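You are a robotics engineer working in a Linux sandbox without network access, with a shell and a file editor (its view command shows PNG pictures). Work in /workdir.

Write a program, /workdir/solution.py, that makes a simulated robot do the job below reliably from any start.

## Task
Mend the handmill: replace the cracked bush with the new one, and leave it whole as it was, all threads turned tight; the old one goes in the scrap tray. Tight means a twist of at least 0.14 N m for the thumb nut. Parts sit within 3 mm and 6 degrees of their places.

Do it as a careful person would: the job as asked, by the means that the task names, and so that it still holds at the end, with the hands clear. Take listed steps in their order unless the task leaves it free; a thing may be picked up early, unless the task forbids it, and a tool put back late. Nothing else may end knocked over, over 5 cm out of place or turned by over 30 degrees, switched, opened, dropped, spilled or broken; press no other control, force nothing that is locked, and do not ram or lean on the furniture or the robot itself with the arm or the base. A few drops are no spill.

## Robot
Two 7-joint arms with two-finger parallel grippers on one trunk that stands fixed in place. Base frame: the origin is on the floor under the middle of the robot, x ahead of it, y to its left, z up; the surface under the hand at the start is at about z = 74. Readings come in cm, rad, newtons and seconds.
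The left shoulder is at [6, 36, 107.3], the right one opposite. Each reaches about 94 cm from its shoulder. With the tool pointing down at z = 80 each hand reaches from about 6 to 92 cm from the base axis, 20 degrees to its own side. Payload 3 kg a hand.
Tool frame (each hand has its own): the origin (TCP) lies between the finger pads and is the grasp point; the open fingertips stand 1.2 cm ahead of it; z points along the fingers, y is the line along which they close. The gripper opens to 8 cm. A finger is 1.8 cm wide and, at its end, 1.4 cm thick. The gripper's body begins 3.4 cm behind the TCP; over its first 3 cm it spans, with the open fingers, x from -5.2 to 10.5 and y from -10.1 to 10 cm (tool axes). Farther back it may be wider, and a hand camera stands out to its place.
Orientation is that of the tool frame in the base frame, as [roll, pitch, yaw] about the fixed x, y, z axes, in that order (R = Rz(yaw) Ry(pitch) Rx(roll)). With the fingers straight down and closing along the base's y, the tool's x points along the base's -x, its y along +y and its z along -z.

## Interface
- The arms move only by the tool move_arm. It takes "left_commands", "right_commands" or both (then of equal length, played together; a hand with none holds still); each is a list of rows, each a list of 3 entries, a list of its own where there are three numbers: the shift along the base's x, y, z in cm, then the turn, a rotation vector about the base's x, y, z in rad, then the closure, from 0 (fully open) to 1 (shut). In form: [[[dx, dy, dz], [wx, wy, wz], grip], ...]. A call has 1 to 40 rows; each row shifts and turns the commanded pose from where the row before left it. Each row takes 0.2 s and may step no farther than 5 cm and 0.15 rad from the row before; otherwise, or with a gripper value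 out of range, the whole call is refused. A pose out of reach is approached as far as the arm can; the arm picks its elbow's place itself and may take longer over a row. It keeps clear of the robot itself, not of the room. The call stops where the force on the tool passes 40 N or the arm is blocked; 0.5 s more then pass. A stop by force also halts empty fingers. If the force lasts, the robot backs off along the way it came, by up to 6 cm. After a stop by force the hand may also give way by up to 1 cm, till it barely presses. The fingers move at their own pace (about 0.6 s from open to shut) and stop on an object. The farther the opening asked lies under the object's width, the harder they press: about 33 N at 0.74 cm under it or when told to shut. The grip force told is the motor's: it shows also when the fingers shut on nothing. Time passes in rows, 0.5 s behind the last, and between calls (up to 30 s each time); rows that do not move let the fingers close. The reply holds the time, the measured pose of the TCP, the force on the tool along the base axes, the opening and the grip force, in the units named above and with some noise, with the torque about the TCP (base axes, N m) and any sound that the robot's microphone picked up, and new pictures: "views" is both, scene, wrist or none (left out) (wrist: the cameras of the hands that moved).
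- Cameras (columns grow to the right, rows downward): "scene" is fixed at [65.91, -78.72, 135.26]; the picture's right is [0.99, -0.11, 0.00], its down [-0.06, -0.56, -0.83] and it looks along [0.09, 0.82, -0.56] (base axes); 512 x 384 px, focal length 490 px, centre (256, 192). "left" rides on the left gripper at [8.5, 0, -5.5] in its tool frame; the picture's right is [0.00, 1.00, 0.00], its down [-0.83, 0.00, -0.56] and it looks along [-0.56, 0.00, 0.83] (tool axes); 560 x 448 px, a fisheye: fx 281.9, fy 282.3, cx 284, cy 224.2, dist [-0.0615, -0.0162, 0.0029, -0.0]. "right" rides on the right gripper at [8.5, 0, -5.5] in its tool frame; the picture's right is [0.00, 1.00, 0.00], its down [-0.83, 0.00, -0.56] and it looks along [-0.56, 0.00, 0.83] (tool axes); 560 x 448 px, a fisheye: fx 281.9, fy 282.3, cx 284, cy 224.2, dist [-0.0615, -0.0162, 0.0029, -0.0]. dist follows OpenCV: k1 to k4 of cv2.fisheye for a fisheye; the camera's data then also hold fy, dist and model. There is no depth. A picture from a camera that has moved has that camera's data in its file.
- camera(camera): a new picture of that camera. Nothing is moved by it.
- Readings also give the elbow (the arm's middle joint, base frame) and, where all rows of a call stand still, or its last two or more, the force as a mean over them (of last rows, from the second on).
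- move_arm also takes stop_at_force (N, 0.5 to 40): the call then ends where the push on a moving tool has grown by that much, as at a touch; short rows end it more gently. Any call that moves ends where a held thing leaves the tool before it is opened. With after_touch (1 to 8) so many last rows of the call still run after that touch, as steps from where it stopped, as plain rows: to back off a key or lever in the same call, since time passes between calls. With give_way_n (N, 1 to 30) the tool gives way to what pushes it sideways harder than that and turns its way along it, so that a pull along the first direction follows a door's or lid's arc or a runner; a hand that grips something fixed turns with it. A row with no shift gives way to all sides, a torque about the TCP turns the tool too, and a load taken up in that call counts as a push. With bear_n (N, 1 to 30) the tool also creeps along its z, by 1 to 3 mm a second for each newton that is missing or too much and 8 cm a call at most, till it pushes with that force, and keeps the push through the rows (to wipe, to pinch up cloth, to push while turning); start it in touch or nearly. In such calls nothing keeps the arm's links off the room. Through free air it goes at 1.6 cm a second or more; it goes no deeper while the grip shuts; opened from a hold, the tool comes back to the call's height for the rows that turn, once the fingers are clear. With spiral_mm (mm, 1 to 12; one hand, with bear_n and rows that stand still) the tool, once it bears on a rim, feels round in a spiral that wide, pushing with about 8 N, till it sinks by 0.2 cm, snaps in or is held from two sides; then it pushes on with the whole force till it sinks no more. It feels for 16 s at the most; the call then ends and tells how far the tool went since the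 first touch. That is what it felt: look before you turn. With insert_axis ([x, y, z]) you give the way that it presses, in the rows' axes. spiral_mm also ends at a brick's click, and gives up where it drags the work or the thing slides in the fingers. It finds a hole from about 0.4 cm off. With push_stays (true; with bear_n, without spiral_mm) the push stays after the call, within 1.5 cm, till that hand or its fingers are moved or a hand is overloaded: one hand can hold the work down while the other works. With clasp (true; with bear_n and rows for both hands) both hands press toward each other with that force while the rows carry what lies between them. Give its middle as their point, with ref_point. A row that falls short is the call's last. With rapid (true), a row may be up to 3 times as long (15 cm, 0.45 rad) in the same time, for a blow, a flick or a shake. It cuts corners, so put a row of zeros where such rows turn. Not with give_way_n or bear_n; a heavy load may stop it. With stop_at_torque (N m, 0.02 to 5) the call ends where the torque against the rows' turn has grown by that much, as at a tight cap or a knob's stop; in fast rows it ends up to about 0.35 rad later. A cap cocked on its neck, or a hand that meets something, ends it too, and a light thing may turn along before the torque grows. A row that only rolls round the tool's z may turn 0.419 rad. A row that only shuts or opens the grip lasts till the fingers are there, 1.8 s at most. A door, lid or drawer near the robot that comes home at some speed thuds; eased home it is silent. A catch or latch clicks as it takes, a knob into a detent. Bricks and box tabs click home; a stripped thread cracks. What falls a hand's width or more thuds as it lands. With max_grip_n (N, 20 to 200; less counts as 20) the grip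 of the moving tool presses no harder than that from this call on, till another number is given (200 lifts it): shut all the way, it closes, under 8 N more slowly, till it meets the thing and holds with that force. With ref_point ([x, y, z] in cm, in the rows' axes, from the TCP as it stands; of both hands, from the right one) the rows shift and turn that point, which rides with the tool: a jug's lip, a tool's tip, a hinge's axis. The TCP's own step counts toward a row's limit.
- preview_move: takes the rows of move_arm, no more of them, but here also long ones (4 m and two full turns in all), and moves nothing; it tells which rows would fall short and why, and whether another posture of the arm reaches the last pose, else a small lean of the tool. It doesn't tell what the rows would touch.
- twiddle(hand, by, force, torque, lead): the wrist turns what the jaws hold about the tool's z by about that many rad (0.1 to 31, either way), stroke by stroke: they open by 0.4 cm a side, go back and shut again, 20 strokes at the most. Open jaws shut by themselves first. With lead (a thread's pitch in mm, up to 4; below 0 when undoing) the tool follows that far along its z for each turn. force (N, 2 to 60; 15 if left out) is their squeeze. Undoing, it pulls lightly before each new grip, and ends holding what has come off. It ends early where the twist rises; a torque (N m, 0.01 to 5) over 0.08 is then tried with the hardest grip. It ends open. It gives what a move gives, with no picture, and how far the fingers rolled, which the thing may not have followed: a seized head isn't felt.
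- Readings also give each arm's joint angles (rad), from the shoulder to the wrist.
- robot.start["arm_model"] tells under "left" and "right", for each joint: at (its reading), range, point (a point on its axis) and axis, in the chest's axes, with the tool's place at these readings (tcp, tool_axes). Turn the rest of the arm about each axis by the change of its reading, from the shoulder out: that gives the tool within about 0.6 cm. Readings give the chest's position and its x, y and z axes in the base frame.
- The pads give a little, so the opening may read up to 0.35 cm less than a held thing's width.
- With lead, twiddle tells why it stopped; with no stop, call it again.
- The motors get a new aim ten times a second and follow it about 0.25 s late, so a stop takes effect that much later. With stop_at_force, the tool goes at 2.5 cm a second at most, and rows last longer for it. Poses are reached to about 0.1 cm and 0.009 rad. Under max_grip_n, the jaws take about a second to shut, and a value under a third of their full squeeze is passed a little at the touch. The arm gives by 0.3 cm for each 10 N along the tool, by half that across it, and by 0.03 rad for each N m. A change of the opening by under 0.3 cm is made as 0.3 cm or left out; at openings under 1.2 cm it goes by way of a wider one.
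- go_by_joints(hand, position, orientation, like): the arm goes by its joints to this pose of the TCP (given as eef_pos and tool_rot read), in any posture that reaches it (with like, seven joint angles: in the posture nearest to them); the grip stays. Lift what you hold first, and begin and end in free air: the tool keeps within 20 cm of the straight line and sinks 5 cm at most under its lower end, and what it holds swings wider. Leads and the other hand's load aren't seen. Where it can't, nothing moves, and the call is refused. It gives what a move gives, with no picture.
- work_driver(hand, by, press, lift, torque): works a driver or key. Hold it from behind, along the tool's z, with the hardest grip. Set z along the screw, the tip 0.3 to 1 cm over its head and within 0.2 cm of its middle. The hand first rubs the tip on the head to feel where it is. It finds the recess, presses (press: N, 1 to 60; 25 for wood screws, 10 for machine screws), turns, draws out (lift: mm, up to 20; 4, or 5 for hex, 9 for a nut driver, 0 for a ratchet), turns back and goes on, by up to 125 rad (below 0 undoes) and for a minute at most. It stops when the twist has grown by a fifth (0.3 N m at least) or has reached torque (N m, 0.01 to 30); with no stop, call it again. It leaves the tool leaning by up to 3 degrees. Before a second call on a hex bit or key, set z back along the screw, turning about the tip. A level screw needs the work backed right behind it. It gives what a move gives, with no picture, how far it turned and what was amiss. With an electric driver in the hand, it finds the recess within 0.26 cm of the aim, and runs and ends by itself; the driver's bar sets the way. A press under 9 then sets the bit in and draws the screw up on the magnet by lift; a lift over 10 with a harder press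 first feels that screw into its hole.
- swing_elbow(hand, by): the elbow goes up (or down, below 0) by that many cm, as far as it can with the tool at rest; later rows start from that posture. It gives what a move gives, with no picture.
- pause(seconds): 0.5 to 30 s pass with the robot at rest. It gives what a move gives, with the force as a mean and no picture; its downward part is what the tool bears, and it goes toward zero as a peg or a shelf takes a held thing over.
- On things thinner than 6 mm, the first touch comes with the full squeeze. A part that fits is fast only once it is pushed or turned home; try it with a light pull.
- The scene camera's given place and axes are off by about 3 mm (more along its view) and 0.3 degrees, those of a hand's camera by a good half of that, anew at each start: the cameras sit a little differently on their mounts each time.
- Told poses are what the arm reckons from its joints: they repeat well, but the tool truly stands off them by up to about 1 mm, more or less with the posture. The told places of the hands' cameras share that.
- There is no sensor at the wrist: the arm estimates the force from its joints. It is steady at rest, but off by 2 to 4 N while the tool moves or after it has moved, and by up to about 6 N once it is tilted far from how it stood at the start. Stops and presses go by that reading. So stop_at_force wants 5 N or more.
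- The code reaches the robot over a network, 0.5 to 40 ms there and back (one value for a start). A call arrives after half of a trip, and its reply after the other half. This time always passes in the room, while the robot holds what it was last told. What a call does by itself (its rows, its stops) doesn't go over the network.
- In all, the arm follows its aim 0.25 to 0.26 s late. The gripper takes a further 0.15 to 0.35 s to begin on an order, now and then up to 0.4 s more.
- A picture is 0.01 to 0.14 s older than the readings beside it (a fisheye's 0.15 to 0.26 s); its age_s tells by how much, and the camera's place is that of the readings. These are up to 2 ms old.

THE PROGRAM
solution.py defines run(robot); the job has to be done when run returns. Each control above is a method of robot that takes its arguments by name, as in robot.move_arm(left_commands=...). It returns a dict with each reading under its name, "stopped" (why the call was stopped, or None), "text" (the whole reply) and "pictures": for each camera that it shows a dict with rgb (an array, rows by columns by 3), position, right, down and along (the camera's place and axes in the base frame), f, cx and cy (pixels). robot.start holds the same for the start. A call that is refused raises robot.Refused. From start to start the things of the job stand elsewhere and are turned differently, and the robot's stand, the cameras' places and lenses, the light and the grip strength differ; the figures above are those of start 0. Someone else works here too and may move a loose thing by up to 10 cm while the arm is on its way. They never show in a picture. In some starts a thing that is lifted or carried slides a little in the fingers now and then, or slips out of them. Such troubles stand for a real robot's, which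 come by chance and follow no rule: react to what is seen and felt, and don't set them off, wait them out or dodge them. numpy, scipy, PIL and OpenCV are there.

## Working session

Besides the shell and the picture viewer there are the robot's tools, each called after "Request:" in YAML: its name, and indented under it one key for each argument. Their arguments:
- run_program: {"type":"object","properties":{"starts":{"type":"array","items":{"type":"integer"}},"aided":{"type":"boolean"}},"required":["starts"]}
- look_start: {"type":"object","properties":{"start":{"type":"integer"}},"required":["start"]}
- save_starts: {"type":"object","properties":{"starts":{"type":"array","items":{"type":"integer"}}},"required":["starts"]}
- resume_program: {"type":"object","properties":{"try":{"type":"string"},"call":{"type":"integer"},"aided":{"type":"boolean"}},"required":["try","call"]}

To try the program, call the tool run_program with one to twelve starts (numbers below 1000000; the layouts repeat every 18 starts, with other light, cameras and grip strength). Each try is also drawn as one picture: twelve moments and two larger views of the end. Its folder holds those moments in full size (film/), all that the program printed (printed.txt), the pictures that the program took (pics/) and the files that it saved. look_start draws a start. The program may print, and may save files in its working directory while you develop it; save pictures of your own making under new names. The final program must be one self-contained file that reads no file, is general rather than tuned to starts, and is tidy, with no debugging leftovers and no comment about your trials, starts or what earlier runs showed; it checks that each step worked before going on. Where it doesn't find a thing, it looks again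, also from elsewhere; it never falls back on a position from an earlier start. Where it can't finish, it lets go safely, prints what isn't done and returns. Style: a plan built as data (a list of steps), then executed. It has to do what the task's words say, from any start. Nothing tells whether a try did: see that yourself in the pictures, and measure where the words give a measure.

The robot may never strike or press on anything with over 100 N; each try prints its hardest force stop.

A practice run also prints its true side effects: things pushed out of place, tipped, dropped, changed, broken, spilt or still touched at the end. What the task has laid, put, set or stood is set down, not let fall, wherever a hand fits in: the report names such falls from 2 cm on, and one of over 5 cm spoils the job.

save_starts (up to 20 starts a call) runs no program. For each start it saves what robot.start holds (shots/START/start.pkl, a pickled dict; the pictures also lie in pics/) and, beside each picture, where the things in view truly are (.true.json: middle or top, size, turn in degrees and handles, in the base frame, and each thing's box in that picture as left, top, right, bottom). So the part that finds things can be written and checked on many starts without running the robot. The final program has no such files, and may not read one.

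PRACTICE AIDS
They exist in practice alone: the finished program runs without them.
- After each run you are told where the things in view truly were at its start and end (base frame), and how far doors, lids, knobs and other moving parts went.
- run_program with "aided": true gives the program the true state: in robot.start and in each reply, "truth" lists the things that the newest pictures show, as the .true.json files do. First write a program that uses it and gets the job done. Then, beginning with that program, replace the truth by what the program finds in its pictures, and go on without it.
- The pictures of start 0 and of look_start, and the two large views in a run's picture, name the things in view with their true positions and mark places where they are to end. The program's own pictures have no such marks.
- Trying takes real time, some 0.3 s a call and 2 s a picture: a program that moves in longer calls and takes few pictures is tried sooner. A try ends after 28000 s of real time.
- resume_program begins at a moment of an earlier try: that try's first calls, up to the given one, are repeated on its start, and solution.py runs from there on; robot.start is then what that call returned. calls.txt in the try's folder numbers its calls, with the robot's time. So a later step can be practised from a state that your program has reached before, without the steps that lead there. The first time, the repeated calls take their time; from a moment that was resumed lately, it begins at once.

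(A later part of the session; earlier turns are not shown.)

```bash
cd /workdir && cat src/g_job.py
```

```text
# ---------------------------------------------------------------- the work

STATIONS = [(56, 22, 111, 0), (70, 12, 106, -25), (52, 8, 104, 30)]
PROBES = sorted(grid(0.46, 0.15), key=lambda shift: math.hypot(shift[0], 1.3 * shift[1]))
TIGHT = 0.14
TRIES = 8


class Job:
    def __init__(self, robot):
        self.arms = [Arm(robot, 'left'), Arm(robot, 'right')]
        self.scene = Scene()
        self.planner = Planner(self.scene, self.arms)
        self.load = None
        self.dropped = set()

    # moving

    def travel(self, arm, goal, opening=None):
        """Takes a hand to a pose through free air, with the other one out of its way."""
        for other in self.arms:
            if other is not arm and not np.allclose(other.aim, other.home, atol=0.1):
                self.fly(other, other.home, None)
        self.fly(arm, goal, opening)

    def fly(self, arm, goal, opening):
        load = self.load if self.load and self.load.arm is arm else None
        stopped = arm.follow(self.planner.route(arm, goal, load))
        self.check_load()
        if stopped:
            raise Trouble('the %s hand was stopped on its way: %s' % (arm.side, stopped))
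        if opening is not None and opening != arm.opening:
            arm.set_fingers(opening)

    def hover(self, arm, tool, opening, name):
        """Brings the open hand above a part, after a look from above all things; returns a close picture."""
        height = max(HOVER, self.scene.top() + 3.0 - tool[2, 3])
        self.travel(arm, raised(tool, height), opening)
        view = arm.look()
        self.confirm_neighbours(view, name)
        if height > HOVER + 2.0:
            arm.go(raised(tool, HOVER), step=2.5)
            view = arm.look()
        return view

    def come_down(self, arm, tool):
        """Brings the open hand down around a part, feeling its way for the last of it."""
        arm.go(raised(tool, arm.aim[2, 3] - tool[2, 3]))
        if arm.go(raised(tool, 4.5), step=1.5) or arm.go(tool, step=0.5, stop_at_force=10):
            arm.feel(4.0, force=20, step=0.5)
            raise Trouble('the %s hand met something on its way down' % arm.side)
        arm.settle(tool)

    # looking

    def overview(self, station):
        views = []
        for arm in self.arms:
            x, y, z, yaw = station
            self.travel(arm, frame([x, y * arm.sign, z], down(yaw * arm.sign)), opening=8.0)
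            views.append(arm.look())
        return views

    def look_at(self, point, arms, count):
        """Up to so many pictures of a point from different sides."""
        views = []
        while len(views) < count:
            option = self.planner.lookout(point, arms, views) or self.planner.lookout(point, arms, views, apart=18.0)
            if option is None:
                break
            self.travel(*option, opening=8.0)
            views.append(option[0].look())
        return views

    def cargo(self):
        return [Thing(SHAPES[self.load.name], self.load.arm.pose @ self.load.pose)] if self.load else []

    def lose(self, name):
        self.scene.missing.add(name)
        raise Trouble('the %s is not where it was' % name)

    def confirm(self, name, view):
        """Measures a thing anew where it is thought to be; returns how it has shifted."""
        before = self.scene.poses[name]
        pose, share = self.scene.measure(name, view, self.cargo())
        if share < GOOD_FIT:
            self.lose(name)
        self.scene.put(name, pose)
        return pose @ inverse(before)

    def confirm_neighbours(self, view, *but):
        """Makes sure that the things near the hand are still where they were."""
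        scene = self.scene
        for name, pose in scene.poses.items():
            if name in but or name in scene.missing or (name in PARTS and scene.place_of(name) != 'table'):
                continue
            shown = len(outline(SHAPES[name], pose, view, [*scene.things(name), *self.cargo()])[0])
            if (level_distance(pose[:3, 3], view.hand.pose[:3, 3]) < 24 and shown > 0.6 * len(SHAPES[name].fixed_edges)
                    and scene.measure(name, view, self.cargo())[1] < 0.25):
                self.lose(name)

    def inspect(self, name, place):
        """Looks closely at a place; returns whether the part was found there."""
        scene = self.scene
        views = self.look_at(place, self.arms, 2)
        if not views:
            return False
        near = [spot for spot in scene.spots(views, name, place) if level_distance(spot, place) < 5]
        pose, share = scene.identify(name, near[0] if near else place, views)
        if share < GOOD_FIT or not self.looks_like(name, pose, views):
            return False
        if standing(pose):
            foot = pose[:3, 3]
            on_axis = level_distance(foot, scene.poses['bed'][:3, 3]) < 0.6
            height = PARTS[name].seat if on_axis else scene.ground(foot) * (name != 'runner')
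            if abs(foot[2] - TABLE - height) < 0.3:
                pose = frame([*foot[:2], TABLE + height], turn_onto(pose[:3, 2], UP) @ pose[:3, :3])
        scene.put(name, pose)
        return True

    @staticmethod
    def looks_like(name, pose, views):
        """Tells the dark cracked bush from the pale new one."""
        if SHAPES[name] is not BUSH:
            return True
        points = apply(pose, BUSH.middle + grid(0.9, 0.3))
        bright = np.mean([np.median(tones(view.colours(view.project(points)))[:, 0]) - Chart(view, 0.0).table_tone[0]
                          for view in views])
        return (bright < -0.75) == (name == 'cracked bush')

    def find_part(self, name, views, near, tried):
        """Inspects the spots in the views that may be the part; returns whether it was found."""
        places = [place for place in self.scene.spots(views, name, near)
                  if min(level_distance(place, arm.shoulder) for arm in self.arms) < 98
                  and all(level_distance(place, other) > 2 for other in tried)][:3]
        tried += places
        return any(self.inspect(name, place) for place in places)

    def search(self, name):
        """Looks for a thing around the place it was last seen at, then all over the table."""
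        scene, tried = self.scene, []
        last = np.array([*scene.poses[name][:2, 3], TABLE])
        ground = last + scene.ground(last) * UP
        for station in [None, *STATIONS]:
            views = self.overview(station) if station else self.look_at(ground + 10 * UP, self.arms, 2)
            if name in PARTS:
                found = views and (self.find_part(name, views, last, tried)
                                   or (station is None and self.inspect(name, ground + 1.5 * UP)))
            else:
                found = views and (self.find_mill if name == 'bed' else self.find_tray)(views)
            if found:
                return
        raise Trouble('the %s is nowhere to be seen' % name)

    def find_tray(self, views):
        pose = self.scene.find_tray(views)
        if pose is not None:
            self.scene.put('tray', pose)
        return pose is not None

    def find_mill(self, views):
        """Finds the bed in the views and measures it from close by, with the runner if that is on it."""
        scene = self.scene
        pose = scene.find_bed(views)
        if pose is None:
            return False
        scene.put('bed', pose)
        scene.missing.add('bed')
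        close = self.measure_bed(min(self.arms, key=lambda arm: level_distance(arm.shoulder, pose[:3, 3])))
        if close and 'runner' in scene.stack():
            runner, share = scene.turn_runner(scene.on_axis(PLATEAU), close, [0, 0, 0, 0, 0, 4])
            if share > GOOD_FIT:
                scene.put('runner', runner)
                scene.runner_yaw = heading(runner[:3, 0])
        return bool(close)

    def measure_bed(self, arm):
        """Measures the bed from three sides, and with it how the hand's camera sits on its mount.

        Returns the pictures, or None if they don't show the bed.
        """
        scene, mount = self.scene, arm.mount.copy()
        views = self.look_at(scene.on_axis(12.5)[:3, 3], [arm], 3)
        others, doubt = scene.things('bed'), [0.4, 0.4, 0, 0, 0, 0]
        if not views:
            return None
        pose, _ = best_fit(BED, [scene.poses['bed']], views, grid(2.5, 0.2), doubt, others)
        pose, share = fit(BED, pose, views, doubt, others, mount_doubt=[0.15] * 6)
        if share < GOOD_FIT:
            arm.mount[:] = mount
            return None
        scene.put('bed', pose)
        arm.calibrated = True
        return views

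    def calibrate(self, arm):
        if not self.measure_bed(arm):
            self.lose('bed')

    # holding

    def check_load(self):
        """Raises if the part that was held has left the fingers."""
        load = self.load
        if load and load.arm.gap < load.width - 0.7:
            self.load = None
            self.scene.poses[load.name] = load.arm.pose @ load.pose
            self.scene.missing.add(load.name)
            self.dropped.add(load.name)
            raise Trouble('the %s slipped out of the fingers' % load.name)

    def measure_load(self):
        """Measures how the part sits in the fingers, where it may have slid; returns the picture."""
        arm, name = self.load.arm, self.load.name
        view = arm.look()
        self.check_load()
        pose, doubt = arm.pose @ self.load.pose, [0.3, 0.3, 0.3, 3, 3, 3 * (name == 'runner')]
        across = unit(np.cross(arm.pose[:3, 1], UP))
        slides = np.array([z * UP + x * across for z in np.arange(-3.0, 0.61, 0.12) for x in np.arange(-0.48, 0.49, 0.12)])
        best, share = best_fit(SHAPES[name], [pose], [view], slides, doubt, self.scene.things())
        if share < 0.7:
            pitched = [arm.pose @ frame(axes=turn([0, pitch, 0])) @ self.load.pose for pitch in range(-30, 31, 6)]
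            other = best_fit(SHAPES[name], pitched, [view], slides, doubt, self.scene.things())
            best, share = other if other[1] > share + 0.05 else (best, share)
        if share > 0.45:
            self.load = self.load._replace(pose=inverse(arm.pose) @ best)
        return view

    def take_hold(self, arm, name, width):
        """Shuts the fingers on a part, which centres it between them."""
        arm.set_fingers(0.0)
        if abs(arm.gap - width) > 0.55:
            arm.set_fingers(width + FINGER_PLAY)
            self.lose(name)
        pose = inverse(arm.pose) @ self.scene.poses.pop(name)
        pose[1, 3] -= apply(pose, PARTS[name].grip if name == 'runner' else SHAPES[name].middle)[1]
        self.load = Load(arm, name, pose, width)

    def pick(self, name, grip):
        scene, arm = self.scene, grip.arm
        scene.put(name, grip.pose)
        place = scene.place_of(name)
        view = self.hover(arm, grip.tool, grip.width + FINGER_PLAY, 'bed' if place == 'spindle' else name)
        shift = self.confirm('bed', view) if place == 'spindle' else self.confirm(name, view)
        if place == 'spindle' and name == 'runner':
            shift = self.confirm(name, view) @ shift
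        self.come_down(arm, shift @ grip.tool)
        self.take_hold(arm, name, grip.width)
        if place in ('spindle', 'mill'):
            rise = SPINDLE_TIP + 0.5 - PARTS[name].seat - PARTS[name].mouth if place == 'spindle' else 2.5
            stuck = arm.feel(rise, force=25, step=0.5)
            self.check_load()
            if stuck:
                self.let_go()
                scene.missing.add(name)
                raise Trouble('the %s is caught on the mill' % name)

    def let_go(self):
        """Opens the fingers where the part is."""
        arm, name, pose, width = self.load
        self.scene.put(name, arm.pose @ pose)
        arm.set_fingers(min(width + FINGER_PLAY, 8.0))
        self.load = None

    def lower(self, target):
        """Lowers the held part until it rests where it is meant to."""
        arm, shape = self.load.arm, SHAPES[self.load.name]
        tool = target @ inverse(self.load.pose)
        arm.go(raised(tool, arm.aim[2, 3] - tool[2, 3]), step=1.0)
        for _ in range(4):
            above = shape.lowest(arm.pose @ self.load.pose) - shape.lowest(target)
            touched = above > 1.7 and arm.feel(1.5 - above, step=0.5) or arm.feel(-min(above, 1.5) - 0.4)
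            self.check_load()
            if touched and shape.lowest(arm.pose @ self.load.pose) - shape.lowest(target) > 0.3:
                self.measure_load()
            if touched and shape.lowest(arm.pose @ self.load.pose) - shape.lowest(target) < 0.4:
                return
        raise Trouble('the %s does not come to rest' % self.load.name)

    def slip_over_spindle(self, target):
        """Lowers the held part onto the spindle; where it lands on the tip, tries again a little aside."""
        arm, part = self.load.arm, PARTS[self.load.name]
        start = SPINDLE_TIP + 0.5 - part.mouth - part.seat
        for probe in PROBES:
            tool = target @ inverse(self.load.pose)
            tool = raised(frame(turn((heading(tool[:3, 1]) - 90) * UP) @ probe) @ tool, start)
            arm.go(raised(tool, max(arm.aim[2, 3] - tool[2, 3], 0)), step=1.0)
            arm.go(tool, step=0.5, stop_at_force=7)
            self.check_load()
            arm.settle(tool, apply(self.load.pose, part.mouth * UP))
            above = start
            for force in (7.0, 13.0):
                arm.feel(-above - 0.15, force)
                self.check_load()
                self.measure_load()
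                above = (arm.pose @ self.load.pose - target)[2, 3]
                if above < 0.25:
                    return
                if above > start - 0.9:
                    break
            arm.feel(start - above, force=25, step=0.5)
            self.check_load()
        raise Trouble('the %s does not go onto the spindle' % self.load.name)

    def put_down(self, goal, target):
        scene, (arm, name, _, _) = self.scene, self.load
        rise = self.planner.rise(name, goal) if goal == 'spindle' else 4.0
        self.travel(arm, raised(target @ inverse(self.load.pose), 3.0 if name == 'thumb nut' else rise))
        view = self.measure_load()
        holder = {'spindle': 'bed', 'tray': 'tray'}.get(goal)
        if holder:
            target = self.confirm(holder, view) @ target
        self.confirm_neighbours(view, holder)
        (self.slip_over_spindle if goal == 'spindle' else self.lower)(target)
        self.let_go()
        self.dropped.discard(name)
        scene.put(name, settled(name, target))
        if arm.go(raised(arm.aim, HOVER), step=1.5):
            raise Trouble('the %s hand was held back' % arm.side)
        self.confirm(name, arm.look())

    def unload(self, goals, slant=0.0):
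        """Sets the held part down at the first of the goals that its hand can serve."""
        for goal in goals:
            option = self.planner.setting(self.load, goal, slant, self.load.arm.pose[:3, 3])
            if option and (goal != 'spindle' or self.load.arm.calibrated):
                return self.put_down(goal, option[1])
        raise Trouble('there is no place to set the %s down' % self.load.name)

    # turning the nut

    def at_nut(self):
        """Brings a hand's open fingers around the nut; returns the hand and its pose there."""
        arm, tool = self.planner.wrench()
        if not arm.calibrated:
            self.calibrate(arm)
            arm, tool = self.planner.wrench()
        view = self.hover(arm, tool, NUT_OPENING + 0.6, 'bed')
        tool = self.confirm('bed', view) @ tool
        self.confirm('runner', view)
        self.come_down(arm, tool)
        return arm, arm.aim

    def strokes_between(self, height):
        """How many strokes the nut is away from this height on the thread."""
        return int(abs(self.scene.poses['thumb nut'][2, 3] - TABLE - height) / PITCH * 360 / STROKE)

    def strokes(self, arm, middle, sense, count, push=0.0):
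        """Turns the nut by so many strokes, anticlockwise for sense 1, pushing it down by so much."""
        swing = 20.5 if lean(middle) > 179.5 and not push else 8.0
        first, last = spun(middle, -sense * STROKE / 2), spun(middle, sense * STROKE / 2)
        pushed = [raised(first, -push)] if push else []
        forth = [first, *pushed, *arm.way(raised(first, -push), raised(last, -push), swing=swing)]
        back = [forth[-1], *arm.way(forth[-1], first, swing=swing)]
        for done in range(0, count, 4):
            poses = [arm.aim, *arm.way(arm.aim, first), *forth]
            openings = [NUT_OPENING] * (len(poses) - len(forth)) + [0.0] * len(forth)
            more = min(count - done, 4) - 1
            openings += ([NUT_OPENING] * len(back) + [0.0] * len(forth)) * more
            if arm.follow(poses + (back + forth) * more, openings) or abs(arm.gap - PARTS['thumb nut'].width) > 0.4:
                arm.set_fingers(NUT_OPENING + 0.6)
                self.lose('thumb nut')

    @staticmethod
    def comes_off(arm):
        """Pulls lightly at the nut, and goes on lifting if it follows."""
        start, before = arm.aim, arm.pose[2, 3]
        arm.go(raised(start, 0.3), step=0.1)
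        if arm.pose[2, 3] - before > 0.15 and not arm.feel(1.0, step=0.15):
            return True
        arm.go(start, step=0.2)
        return False

    @staticmethod
    def slow_stroke(arm, middle, opening):
        """A tightening stroke in short steps; returns the gaps and the twists read after them."""
        arm.set_fingers(NUT_OPENING)
        arm.go(spun(middle, STROKE / 2))
        arm.set_fingers(opening)
        readings = []
        for angle in np.linspace(STROKE / 2, -STROKE / 2, 9)[1:]:
            arm.go(spun(middle, angle), swing=4.0)
            readings.append((arm.gap, arm.reading('ft_torque')[2]))
        return np.transpose(readings)

    def is_tight(self, arm, middle):
        """A tight nut stands while the pads ride over its knurl, and bears more than the twist asked."""
        gaps, twists = self.slow_stroke(arm, middle, 0.0)
        if (gaps - np.minimum.accumulate(gaps)).max() < 0.035:
            return False
        _, idle = self.slow_stroke(arm, middle, NUT_OPENING)
        return np.mean(twists - idle) > TIGHT

    def nut_height(self, arm):
        """Lets go of the nut and measures how far it stands above its seat."""
        scene = self.scene
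        arm.set_fingers(NUT_OPENING + 0.6)
        arm.go(raised(arm.aim, HOVER), step=1.5)
        view = arm.look()
        self.confirm('bed', view)
        pose, share = best_fit(NUT, [scene.on_axis(NUT_SEAT)], [view], np.outer(np.arange(-0.3, 1.6, 0.1), UP),
                               [0.02, 0.02, 0.3, 0, 0, 0], scene.things('thumb nut'))
        if share < GOOD_FIT:
            self.lose('thumb nut')
        scene.put('thumb nut', pose)
        return pose[2, 3] - TABLE - NUT_SEAT

    # the steps

    def take_stock(self):
        scene = self.scene
        for station in STATIONS:
            scene.forget()
            views = self.overview(station)
            scene.chart_table(views)
            bed = scene.find_bed(views)
            if bed is None or not self.find_tray(views):
                continue
            scene.put('bed', bed)
            for name, height in (('cracked bush', PLATEAU), ('runner', PLATEAU), ('thumb nut', NUT_SEAT)):
                scene.put(name, scene.on_axis(height))
            scene.chart_table(views)
            if self.find_mill(views) and scene.runner_yaw is not None and self.find_part('new bush', views, bed[:3, 3], []):
                return
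        scene.forget()
        raise Trouble('the mill, the tray or the new bush is nowhere to be seen')

    def unscrew(self):
        name = 'thumb nut'
        if self.load or self.scene.place_of(name) != 'spindle':
            return
        arm, middle = self.at_nut()
        self.strokes(arm, middle, 1, self.strokes_between(THREAD_START) - 6)
        for _ in range(16):
            self.strokes(arm, middle, 1, 3)
            held = inverse(arm.pose) @ self.scene.on_axis(THREAD_START)
            if self.comes_off(arm):
                del self.scene.poses[name]
                self.load = Load(arm, name, held, PARTS[name].width)
                return self.check_load()
        self.nut_height(arm)
        raise Trouble('the thumb nut does not come off')

    def has_arrived(self, name, goal):
        scene = self.scene
        if self.load or scene.place_of(name) != goal:
            return False
        pose = scene.poses[name]
        if goal == 'tray':
            return name not in self.dropped
        if goal == 'spindle':
            askew = name == 'runner' and abs(wrap(heading(pose[:3, 0]) - scene.runner_yaw)) > 5
            return standing(pose) and pose[2, 3] - TABLE < PARTS[name].seat + 0.3 and not askew
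        return standing(pose)

    def bring(self, name, goal):
        """Takes a part to the goal: by way of the table where it must be stood up or change hands."""
        scene, planner = self.scene, self.planner
        slant = 0.0
        for _ in range(6):
            if self.has_arrived(name, goal):
                return
            stages = [goal, 'middle', 'table']
            if not self.load:
                slant = lean(scene.poses[name])
                if goal == 'spindle' and slant > 35:
                    stages = ['table']
                stage, grip = next(((stage, grip) for stage in stages if (grip := planner.transfer(name, stage))),
                                   (None, None))
                if grip is None and scene.place_of(name) == goal == 'tray':
                    return
                if grip is None:
                    raise Trouble('no hand can take the %s' % name)
                if 'spindle' in (stage, scene.place_of(name)) and not grip.arm.calibrated:
                    self.calibrate(grip.arm)
                    continue
                self.pick(name, grip)
                stages = stages[stages.index(stage):]
            self.unload(stages, slant)
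        raise Trouble('the %s does not stay where it is put' % name)

    def screw_tight(self):
        self.bring('thumb nut', 'spindle')
        arm, middle = self.at_nut()
        self.strokes(arm, middle, -1, 3, push=0.12)
        self.strokes(arm, middle, -1, self.strokes_between(NUT_SEAT) - 7)
        for _ in range(10):
            if self.is_tight(arm, middle):
                break
            self.strokes(arm, middle, -1, 2)
        else:
            self.nut_height(arm)
            raise Trouble('the thumb nut does not get tight')
        if self.nut_height(arm) > 0.25:
            raise Trouble('the thumb nut is tight above its seat')

    def withdraw(self):
        for arm in self.arms:
            self.fly(arm, arm.home, opening=8.0)

    # getting over troubles

    def recover(self):
        """Finds again what has been lost, with both hands free."""
        if self.scene.missing and self.load:
            self.unload(['table'])
        for name in SHAPES:
            if name in self.scene.missing and name in self.scene.poses:
                self.search(name)

    def attempt(self, action, arguments):
        for _ in range(TRIES):
            try:
                self.recover()
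                action(self, *arguments)
                return True
            except Trouble as trouble:
                print('   ', trouble)
        return False

    def give_up(self):
        for way_out in (lambda: self.load and self.unload(['table']), lambda: self.load and self.let_go(), self.withdraw):
            try:
                way_out()
            except Trouble as trouble:
                print('   ', trouble)


PLAN = [
    ('find the mill, the tray and the new bush', Job.take_stock),
    ('unscrew the thumb nut', Job.unscrew),
    ('lay the thumb nut aside', Job.bring, 'thumb nut', 'table'),
    ('lift off the runner', Job.bring, 'runner', 'table'),
    ('put the cracked bush in the scrap tray', Job.bring, 'cracked bush', 'tray'),
    ('put the new bush on the spindle', Job.bring, 'new bush', 'spindle'),
    ('put the runner back', Job.bring, 'runner', 'spindle'),
    ('put the thumb nut back and turn it tight', Job.screw_tight),
    ('take the hands away', Job.withdraw),
]


def run(robot):
    job = Job(robot)
    for index, (title, action, *arguments) in enumerate(PLAN):
        print(title)
        if not job.attempt(action, arguments):
            job.give_up()
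            print('Not done:', '; '.join(step[0] for step in PLAN[index:]))
            return
    print('Done: the handmill is mended.')
```

```bash
cd /workdir && cat src/e_scene.py src/f_plan.py
```

```text
# ---------------------------------------------------------------- what is known of the table

GOOD_FIT = 0.5
NO_SHIFT = np.zeros((1, 3))
CLUTTER_HEIGHT = 28.0
CAMERA = np.array([8.5, 0.0, -5.5])


def resting(shape, axes, place):
    """The pose of a shape that rests with these axes on a level surface, its middle over the place."""
    pose = frame(place - axes @ shape.middle, axes)
    return raised(pose, place[2] - shape.lowest(pose))


def settled(name, pose):
    """The pose that a part comes to rest in when it is let go on a level surface."""
    shape, axis = SHAPES[name], pose[:3, 2]
    slant = min(PARTS[name].rests, key=lambda rest: abs(rest - lean(pose)))
    axes = turn_onto(axis, turn(heading(axis) * UP) @ turn([0, slant, 0]) @ UP) @ pose[:3, :3]
    return resting(shape, axes, np.array([*apply(pose, shape.middle)[:2], shape.lowest(pose)]))


class Scene:
    """The table, and where the things on it were last seen. A part in a hand has no pose here."""

    def __init__(self):
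        self.poses, self.missing, self.runner_yaw = {}, set(), None
        self.room = np.zeros(CELLS.shape[:2])
        self.fence = np.zeros((0, 3))

    def forget(self):
        self.poses, self.missing, self.runner_yaw = {}, set(), None

    def things(self, *but):
        return [Thing(SHAPES[name], pose) for name, pose in self.poses.items()
                if name not in but and name not in self.missing]

    def cloud(self, *but):
        return np.vstack([np.zeros((0, 3))] + [apply(pose, shape.skin) for shape, pose in self.things(*but)])

    def top(self):
        """The height that nothing of the job stands out above."""
        return max(self.cloud()[:, 2].max(initial=TABLE), self.floor())

    def floor(self):
        """How low a hand may go: not among the things while a tall one is missing."""
        return TABLE + (PLATEAU + RUNNER.height + 2.0 if self.missing & {'bed', 'runner'} else 0.0)

    def on_axis(self, height, yaw=0.0):
        return frame(self.poses['bed'][:3, 3] + height * UP, turn(yaw * UP))

    def in_tray(self, points, margin):
        if 'tray' not in self.poses or 'tray' in self.missing:
            return np.zeros(np.shape(points)[:-1], bool)
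        inside = np.abs(apply(inverse(self.poses['tray']), points)[..., :2]) < TRAY_BULK.solids[0].half[:2] - margin
        return inside.all(axis=-1)

    def place_of(self, name):
        """Where a part is: on the spindle, elsewhere on the mill, in the tray or on the table."""
        pose = self.poses[name]
        middle = apply(pose, SHAPES[name].middle)
        off_axis = level_distance(middle, self.poses['bed'][:3, 3])
        if off_axis < 0.6 and lean(pose) < 10:
            return 'spindle'
        if SHAPES[name].lowest(pose) > TABLE + 2.5 or off_axis < 9:
            return 'mill'
        return 'tray' if self.in_tray(middle, 0.5) else 'table'

    def stack(self):
        return [name for name in PARTS if name in self.poses and self.place_of(name) == 'spindle']

    def ground(self, points):
        """The height above the table of what a small part would lie on at these places."""
        height = TRAY_FLOOR * self.in_tray(points, 0.0)
        off_axis = level_distance(points, self.poses['bed'][:3, 3])
        height = np.select([off_axis < 5.9, off_axis < 9.0], [PLATEAU, 4.2], height)
        if 'runner' in self.poses and 'runner' not in self.missing:
            runner = self.poses['runner'][:3, 3]
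            height = np.where(level_distance(points, runner) < 5.4, runner[2] - TABLE + 4.2, height)
        return height

    def put(self, name, pose):
        """Notes a pose; what sits on the bed's spindle goes along with it."""
        if name == 'bed' and name in self.poses:
            for part in self.stack():
                self.poses[part] = pose @ inverse(self.poses['bed']) @ self.poses[part]
        self.poses[name] = pose
        self.missing.discard(name)

    def chart_table(self, views):
        charts = [Chart(view, 0.0, self.things()) for view in views]
        table = table_top(charts)
        taken = clutter(charts, table) if self.poses else np.zeros(table.shape, bool)
        self.room = distances(taken | ~table)
        border = CELLS[taken & (distances(~taken) < 0.8)][::3]
        self.fence = np.vstack([border + height * UP for height in np.arange(0, CLUTTER_HEIGHT, 2.0)])

    def find_bed(self, views):
        places = dark_rounds([Chart(view, 4.5) for view in views], self.room > 6)
        if not places:
            return None
        return best_fit(BED, [frame(places[0])], views, grid(5, 0.3), [0.5, 0.5, 0, 0, 0, 0], (), reaches=(3, 2))[0]

    def find_tray(self, views):
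        patches = [red_patch(Chart(view, 1.5), self.room > 2) for view in views]
        patches = [patch for patch in patches if patch is not None]
        if not patches:
            return None
        pose, share = best_fit(TRAY, patches, views, grid(1.5, 0.3), [1, 1, 0, 0, 0, 8], self.things('tray'))
        return pose if share > 0.4 else None

    def turn_runner(self, pose, views, doubt):
        """The runner's pose from that of its round stone: finds which way its peg points."""
        guesses = [pose @ frame(axes=turn(yaw * UP)) for yaw in range(0, 360, 6)]
        return best_fit(RUNNER, guesses, views, NO_SHIFT, doubt, self.things('runner'), keep=4)

    def spots(self, views, name, near):
        """Places that show wood or brass where none is known to be; the plainest and nearest first."""
        height = self.ground(CELLS) + 1.5 if name != 'runner' else np.maximum(self.ground(CELLS), 4.8)
        in_tray = self.in_tray(CELLS, 1.3)
        coloured = [Thing({RUNNER: RUNNER_WOOD, TRAY: TRAY_BULK}.get(shape, shape), pose)
                    for shape, pose in self.things(name) if shape is not BED]
        total, count = 0.0, 0
        for view in views:
            chart = Chart(view, height, self.things(name))
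            behind = view.on_level(view.project(chart.points), TABLE).reshape(-1, 3)
            plain = distances(~view.shows(behind, coloured).reshape(in_tray.shape)) > 1.0
            usable = chart.open & (plain | in_tray) & (self.room[cell_of(behind)].reshape(plain.shape) > 2)
            total, count = total + ndimage.maximum_filter(warm_spots(chart, usable, in_tray), 3), count + usable
        merit = ndimage.gaussian_filter(total / np.maximum(count, 1), 1.0)
        merit *= np.minimum(self.room / 8, 1) / (1 + (level_distance(CELLS, near) / 45) ** 2)
        return [CELLS[cell] + height[cell] * UP for cell in peaks(merit, 0.02, 6, 8)]

    def identify(self, name, place, views):
        """How a part lies that the views show near the place: its pose and the share of its edges met."""
        part, others = PARTS[name], self.things(name)
        shape, reach, step = (RUNNER_STONE, 6.0, 0.35) if name == 'runner' else (part.shape, 1.8, 0.18)
        off_axis = level_distance(place, self.poses['bed'][:3, 3])
        on_mill = off_axis < 9.0 + reach
        floors = {float(self.ground(place + shift)) for shift in grid(reach, reach)}
        floors |= {floor + 0.6 for floor in floors if floor > 1 and name != 'runner'}
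        guesses = [resting(shape, turn(yaw * UP) @ turn([0, slant, 0]), np.array([*place[:2], TABLE + floor]))
                   for floor in floors for slant in part.rests if on_mill or slant == 0 or name != 'runner'
                   for yaw in (range(0, 360, 45 if name == 'runner' else 15) if slant % 180 else [0])]
        if off_axis < 4 + reach:
            guesses.append(self.on_axis(part.seat))
        doubt = [0.3, 0.3, 0.3, 10, 10, 0]
        pose, share = best_fit(shape, guesses, views, grid(reach, step), doubt, others, keep=8, reaches=(6, 4, 3, 2, 2))
        if shape is BUSH and lean(pose) > 90:
            pose = flipped(pose)
        return self.turn_runner(pose, views, [0.2, 0.2, 0.2, 3, 3, 4]) if name == 'runner' else (pose, share)

    def measure(self, name, view, others=()):
        """The pose of a thing that is about where it was, and the share of its edges met."""
        pose = self.poses[name]
        slant = 0 if lean(pose) < 0.5 else 4
        doubt = [0.3, 0.3, 0.2 * bool(slant), slant, slant, 4 * (name in ('runner', 'tray'))]
        return best_fit(SHAPES[name], [pose], [view], grid(1.0, 0.125), doubt, [*self.things(name), *others])

    def free_spots(self, name, start, shoulders):
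        """Places on the bare table to set a part down at: (cost, place), the best first."""
        places = CELLS[::4, ::4].reshape(-1, 3)
        room, radius = self.room[cell_of(places)], SHAPES[name].solids[0].half[0]
        cost = 0.5 * level_distance(places, start) + 1.5 * np.maximum(20 - room, 0) + 999 * (room < 9)
        for other, pose in self.poses.items():
            if other == name or (other in PARTS and self.place_of(other) != 'table'):
                continue
            reach = radius + SHAPES[other].solids[0].half[0] + 10 * (other in self.missing)
            rim = level_distance(places, pose[:3, 3]) - reach
            cost += 1.5 * np.maximum(12 - rim, 0) + 999 * (rim < 4)
            if level_distance(start, pose[:3, 3]) > reach + 3:
                passing = np.min([level_distance(start + share * (places - start), pose[:3, 3])
                                  for share in np.linspace(0, 1, 12)], axis=0)
                cost += 3 * np.clip(reach + 3 - passing, 0, 5)
        for shoulder in shoulders:
            cost += 1.5 * np.maximum(np.abs(level_distance(places, shoulder) - 60) - 12, 0)
        chosen = []
        for i in np.argsort(cost)[:150]:
            if cost[i] < 999 and all(level_distance(places[i], place) > 5 for _, place in chosen):
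                chosen.append((cost[i], places[i]))
        return chosen[:8]


def flipped(bush):
    """The same bush with its other end taken for its top."""
    return bush @ frame(BUSH.height * UP, turn([180, 0, 0]))


# ---------------------------------------------------------------- choosing grips and ways

HOVER = 6.5
FINGER_PLAY = 1.4
MOST_TOOL_LEAN = 56.0
STROKE = 60.0
NUT_OPENING = 3.6

# pose: of the part in the tool's frame; width: of the part between the fingers.
Load = namedtuple('Load', 'arm name pose width')


class Grip(namedtuple('Grip', 'cost arm tool pose width')):
    """The tool's pose to shut the fingers in, on a part that lies in a pose."""

    def load(self, name, rise=0.0):
        return Load(self.arm, name, inverse(raised(self.tool, rise)) @ self.pose, self.width)


def standing(pose):
    return lean(pose) < 6


class Planner:
    """Chooses hand poses that are in reach and clear of what the scene holds."""

    def __init__(self, scene, arms):
        self.scene, self.arms = scene, arms

    def is_clear(self, arm, tool, gap, cloud, margin, load=None, floor=TABLE):
        return (arm.clearance(tool, gap, cloud, load, floor) >= margin
                and arm.clearance(raised(tool, 2.0), gap, self.scene.fence + 2.0 * UP) >= 1.5)

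    def can_work(self, arm, tool, gap, cloud, rise):
        """Whether the hand can come straight down to the pose from so far above it."""
        return (arm.reaches(tool) and arm.reaches(raised(tool, rise), spare=0.2)
                and all(self.is_clear(arm, raised(tool, height), gap, cloud, 0.2) for height in (0, 1.5, 3.5, rise)))

    def route(self, arm, goal, load=None):
        """Poses that lead to the goal: with a load as low as the things allow, without one above them all."""
        cloud, step = self.scene.cloud(), 2.5 if load else 4.0
        floor = self.scene.floor() if load else self.scene.top()
        gap = load.width if load else arm.opening
        cargo = Thing(SHAPES[load.name], load.pose) if load else None
        straight = [arm.aim, *arm.way(arm.aim, goal, step)]
        inward = unit((arm.shoulder - straight[len(straight) // 2][:3, 3]) * [1, 1, 0])
        for bow in (0, 8, 16, 28):
            poses = [frame(bow * math.sin(math.pi * i / (len(straight) - 1)) * inward) @ pose
                     for i, pose in enumerate(straight)]
            lifts = [next((lift for lift in np.arange(0, 30, 0.7)
                           if self.is_clear(arm, raised(pose, lift), gap, cloud, 1.6, cargo, floor)), None)
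                     for pose in poses]
            if None in lifts:
                continue
            heights = np.array([pose[2, 3] for pose in poses]) + lifts
            for _ in range(len(poses) ** 2):
                heights[1:-1] = np.maximum(heights[1:-1], (heights[:-2] + heights[2:]) / 2)
            poses = [raised(pose, height - pose[2, 3]) for pose, height in zip(poses, heights)]
            if all(arm.reaches(pose, spare=0.0) for pose in poses[1:-1]):
                stops = [arm.aim, poses[0], *poses, poses[-1], goal]
                return [pose for a, b in itertools.pairwise(stops) for pose in arm.way(a, b, step + 0.8, 8.2)]
        raise Trouble('there is no clear way for the %s hand' % arm.side)

    def lookout(self, point, arms, unlike=(), apart=38.0):
        """A hand and a pose to see the point from, from another side than the views before."""
        cloud, options = self.scene.cloud(), []
        for arm, swing, tilt, back in itertools.product(arms, range(-180, 180, 30), (0, -15, 15, -30, 30),
                                                        (8, 12, 17, 23, 28)):
            axes = down(heading(point - arm.shoulder) + swing, tilt)
            tool = frame(point - back * axes[:, 2], axes)
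            cost = back + 0.3 * abs(tilt) + 0.02 * abs(swing) + 0.05 * np.linalg.norm(arm.aim[:3, 3] - point)
            options.append((cost, arm, tool))
        for _, arm, tool in sorted(options, key=lambda option: option[0]):
            eye = apply(tool, CAMERA)
            if (arm.reaches(tool) and all(angle_between(eye - point, view.pose[:3, 3] - point) > apart for view in unlike)
                    and not any(shape.hides(apply(inverse(pose), eye), apply(inverse(pose), [point + 0.5 * UP]))[0]
                                for shape, pose in self.scene.things())
                    and self.is_clear(arm, tool, 8.0, cloud, 3.0, floor=self.scene.floor())):
                return arm, tool
        return None

    def grips(self, arm, name):
        """The ways to take a part as it lies, before reach and room are asked."""
        part, pose = PARTS[name], self.scene.poses[name]
        on_end = abs(lean(pose) - 90) > 55
        for pose in [pose] if on_end or part.shape is not BUSH else [pose, flipped(pose)]:
            axis = pose[:3, 2]
            if on_end:
                point = apply(pose, part.grip) if axis[2] > 0 else apply(pose, part.shape.middle) + 0.4 * UP
                yaws = np.arange(0, 360, 15)
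                base = turn_onto(UP * np.sign(axis[2]), axis) if lean(pose) % 179 > 4 else np.eye(3)
            else:
                point, yaws = apply(pose, part.shape.middle), np.arange(0, 360, 90)
                base = turn_onto(towards(heading(axis)), axis)
            for yaw, tilt in itertools.product(yaws, np.arange(-100, 101, 4)):
                across = not on_end and yaw % 180 == 90
                axes = base @ down(heading(axis) + yaw, tilt)
                slant = angle_between(axes[:, 2], -UP)
                if slant > (25 if name == 'runner' else MOST_TOOL_LEAN):
                    continue
                tool = frame(point + (0.8 * axis if part.shape is BUSH and not on_end and not across else 0), axes)
                cost = slant * (1.4 if axes[2, 0] < 0 else 1.0) + 0.03 * abs(arm.twist(tool) - 45 * arm.sign)
                cost += 8 * across + 15 * abs(axes[:, 0] @ pose[:3, 0]) * (name == 'runner')
                yield Grip(cost, arm, tool, pose, part.shape.height if across else part.width)

    def fitted(self, grip, name, cloud):
        """The grip, raised as little as makes room for the hand; None if it then wouldn't hold."""
        rise = self.rise(name, self.scene.place_of(name))
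        reach_below = 1.2 * abs(grip.tool[2, 2]) + 0.9 * abs(grip.tool[2, 0])
        for lift in np.arange(0, reach_below - 0.2, 0.15):
            tool = raised(grip.tool, lift)
            if self.can_work(grip.arm, tool, grip.width + FINGER_PLAY, cloud, rise):
                return grip._replace(cost=grip.cost + 10 * lift, tool=tool)
            if lift > 0 and not grip.arm.reaches(tool):
                break
        return None

    @staticmethod
    def rise(name, place):
        """How far above its grip a part is clear of the spindle, and well seen."""
        return max(HOVER, SPINDLE_TIP + 1.9 - PARTS[name].seat) if place == 'spindle' else HOVER

    @staticmethod
    def stances(load, goal, slant):
        """The leans a part could be let go in, if it lay with this slant: (cost, lean, the part's axes)."""
        shape, hand = SHAPES[load.name], hand_shape(round(load.width + FINGER_PLAY, 1))
        if slant < 35 or goal == 'spindle':
            leans = {0: 0}
        elif goal == 'tray':
            leans = {90: 0}
        elif slant > 145:
            leans = {90: 0, 100: 15, 110: 40, 180: 200}
        else:
            leans = {0: 0, 8: 15, 16: 40, 90: 200}
        axis = down(0) @ load.pose[:3, 2]
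        hinge = unit(np.cross(axis, UP)) if abs(axis[2]) < 0.9999 else np.array([0.0, 1.0, 0.0])
        ground = PARTS[load.name].seat * (goal == 'spindle')
        for left, cost in leans.items():
            axes = turn((angle_between(axis, UP) - left) * hinge) @ down(0) @ load.pose[:3, :3]
            tool = resting(shape, axes, ground * UP) @ inverse(load.pose)
            if angle_between(tool[:3, 2], -UP) <= MOST_TOOL_LEAN and hand.lowest(tool) > 0.2:
                yield cost, left, axes

    def settings(self, load, goal, slant, start):
        """The poses a part could be set down in at the goal: (cost, pose)."""
        part, scene, arm = PARTS[load.name], self.scene, load.arm
        if goal == 'spindle':
            spots = [(0.0, scene.on_axis(part.seat)[:3, 3])]
        elif goal == 'tray':
            spots = [(abs(x), apply(scene.poses['tray'], [x, 0, TRAY_FLOOR])) for x in (0, 2, -2)]
        else:
            spots = scene.free_spots(load.name, start, [a.shoulder for a in self.arms if a is arm or goal == 'middle'])
        for (penalty, left, axes), (cost, place) in itertools.product(self.stances(load, goal, slant), spots):
            outward = heading(place - arm.shoulder)
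            yaws = outward + np.arange(-180, 180, 15)
            if load.name == 'runner' and goal == 'spindle':
                yaws = [scene.runner_yaw - heading(axes[:, 0])]
            elif left == 90 and slant <= 145 and goal != 'tray':
                yaws = outward + 180 - heading(axes[:, 2]) + np.array([0, 20, -20])
            for yaw in yaws:
                pose = resting(part.shape, turn(yaw * UP) @ axes, place)
                yield cost + penalty + 0.03 * abs(wrap(yaw - outward)), pose

    def setting(self, load, goal, slant, start):
        """The best pose to set a held part down in at the goal, with its cost; or None."""
        cloud, rise = self.scene.cloud(load.name), self.rise(load.name, goal)
        for cost, pose in sorted(self.settings(load, goal, slant, start), key=lambda option: option[0]):
            if self.can_work(load.arm, pose @ inverse(load.pose), load.width + FINGER_PLAY, cloud, rise):
                return cost, pose
        return None

    def transfer(self, name, goal):
        """The best grip with which one hand can take a part and set it down at the goal; or None."""
        pose, cloud = self.scene.poses[name], self.scene.cloud(name)
        at_spindle = 'spindle' in (goal, self.scene.place_of(name))
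        options, found, settings = [], [], {}
        for grip in (grip for arm in self.arms for grip in self.grips(arm, name) if arm.reaches(grip.tool)):
            grip = grip._replace(cost=grip.cost + 8 * (at_spindle and not grip.arm.calibrated))
            stance = next(self.stances(grip.load(name, rise=0.5), goal, lean(pose)), None)
            if stance:
                options.append((grip.cost + stance[0], grip))
        for _, grip in sorted(options, key=lambda option: option[0]):
            grip = self.fitted(grip, name, cloud)
            if grip is None:
                continue
            load = grip.load(name)
            alike = (grip.arm.side, *np.round(load.pose[:3, 0 if name == 'runner' else 2:], 1).ravel())
            if alike not in settings:
                settings[alike] = self.setting(load, goal, lean(pose), pose[:3, 3])
            if settings[alike]:
                found.append((grip.cost + settings[alike][0], grip))
            if len(found) >= 10:
                break
        for _, grip in sorted(found, key=lambda option: option[0]):
            setting = self.setting(grip.load(name), goal, lean(pose), pose[:3, 3])
            tools = [grip.tool, setting[1] @ inverse(grip.load(name).pose)] if setting else []
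            if tools and grip.arm.previews_well([raised(tool, rise) for tool in tools for rise in (HOVER, 0)]):
                return grip
        return None

    def wrench(self):
        """A hand and its pose in the middle of a stroke that turns the nut without meeting the peg."""
        point = apply(self.scene.on_axis(THREAD_START), PARTS['thumb nut'].grip)
        peg, cloud = heading(self.scene.poses['runner'][:3, 0]), self.scene.cloud('thumb nut')
        options = [(abs(tilt) + 3 * abs(roll) + 0.01 * abs(swing) + 8 * (not arm.calibrated), arm,
                    frame(point, down(peg + swing, tilt) @ turn([roll, 0, 0])))
                   for arm, swing, tilt, roll in itertools.product(
                       self.arms, range(-180, 180, 5), range(-24, 25, 4), (0, -2, 2, -4, 4, -6, 6))]
        for _, arm, tool in sorted(options, key=lambda option: option[0]):
            stroke = [spun(tool, share * STROKE) for share in (-0.5, -0.25, 0, 0.25, 0.5)]
            if (all(arm.reaches(pose, spare=0.5) and self.is_clear(arm, pose, NUT_OPENING, cloud, 0.3) for pose in stroke)
                    and self.can_work(arm, tool, NUT_OPENING + 0.6, cloud, HOVER) and arm.previews_well(stroke)):
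                return arm, tool
        raise Trouble('no hand can turn the nut')
```

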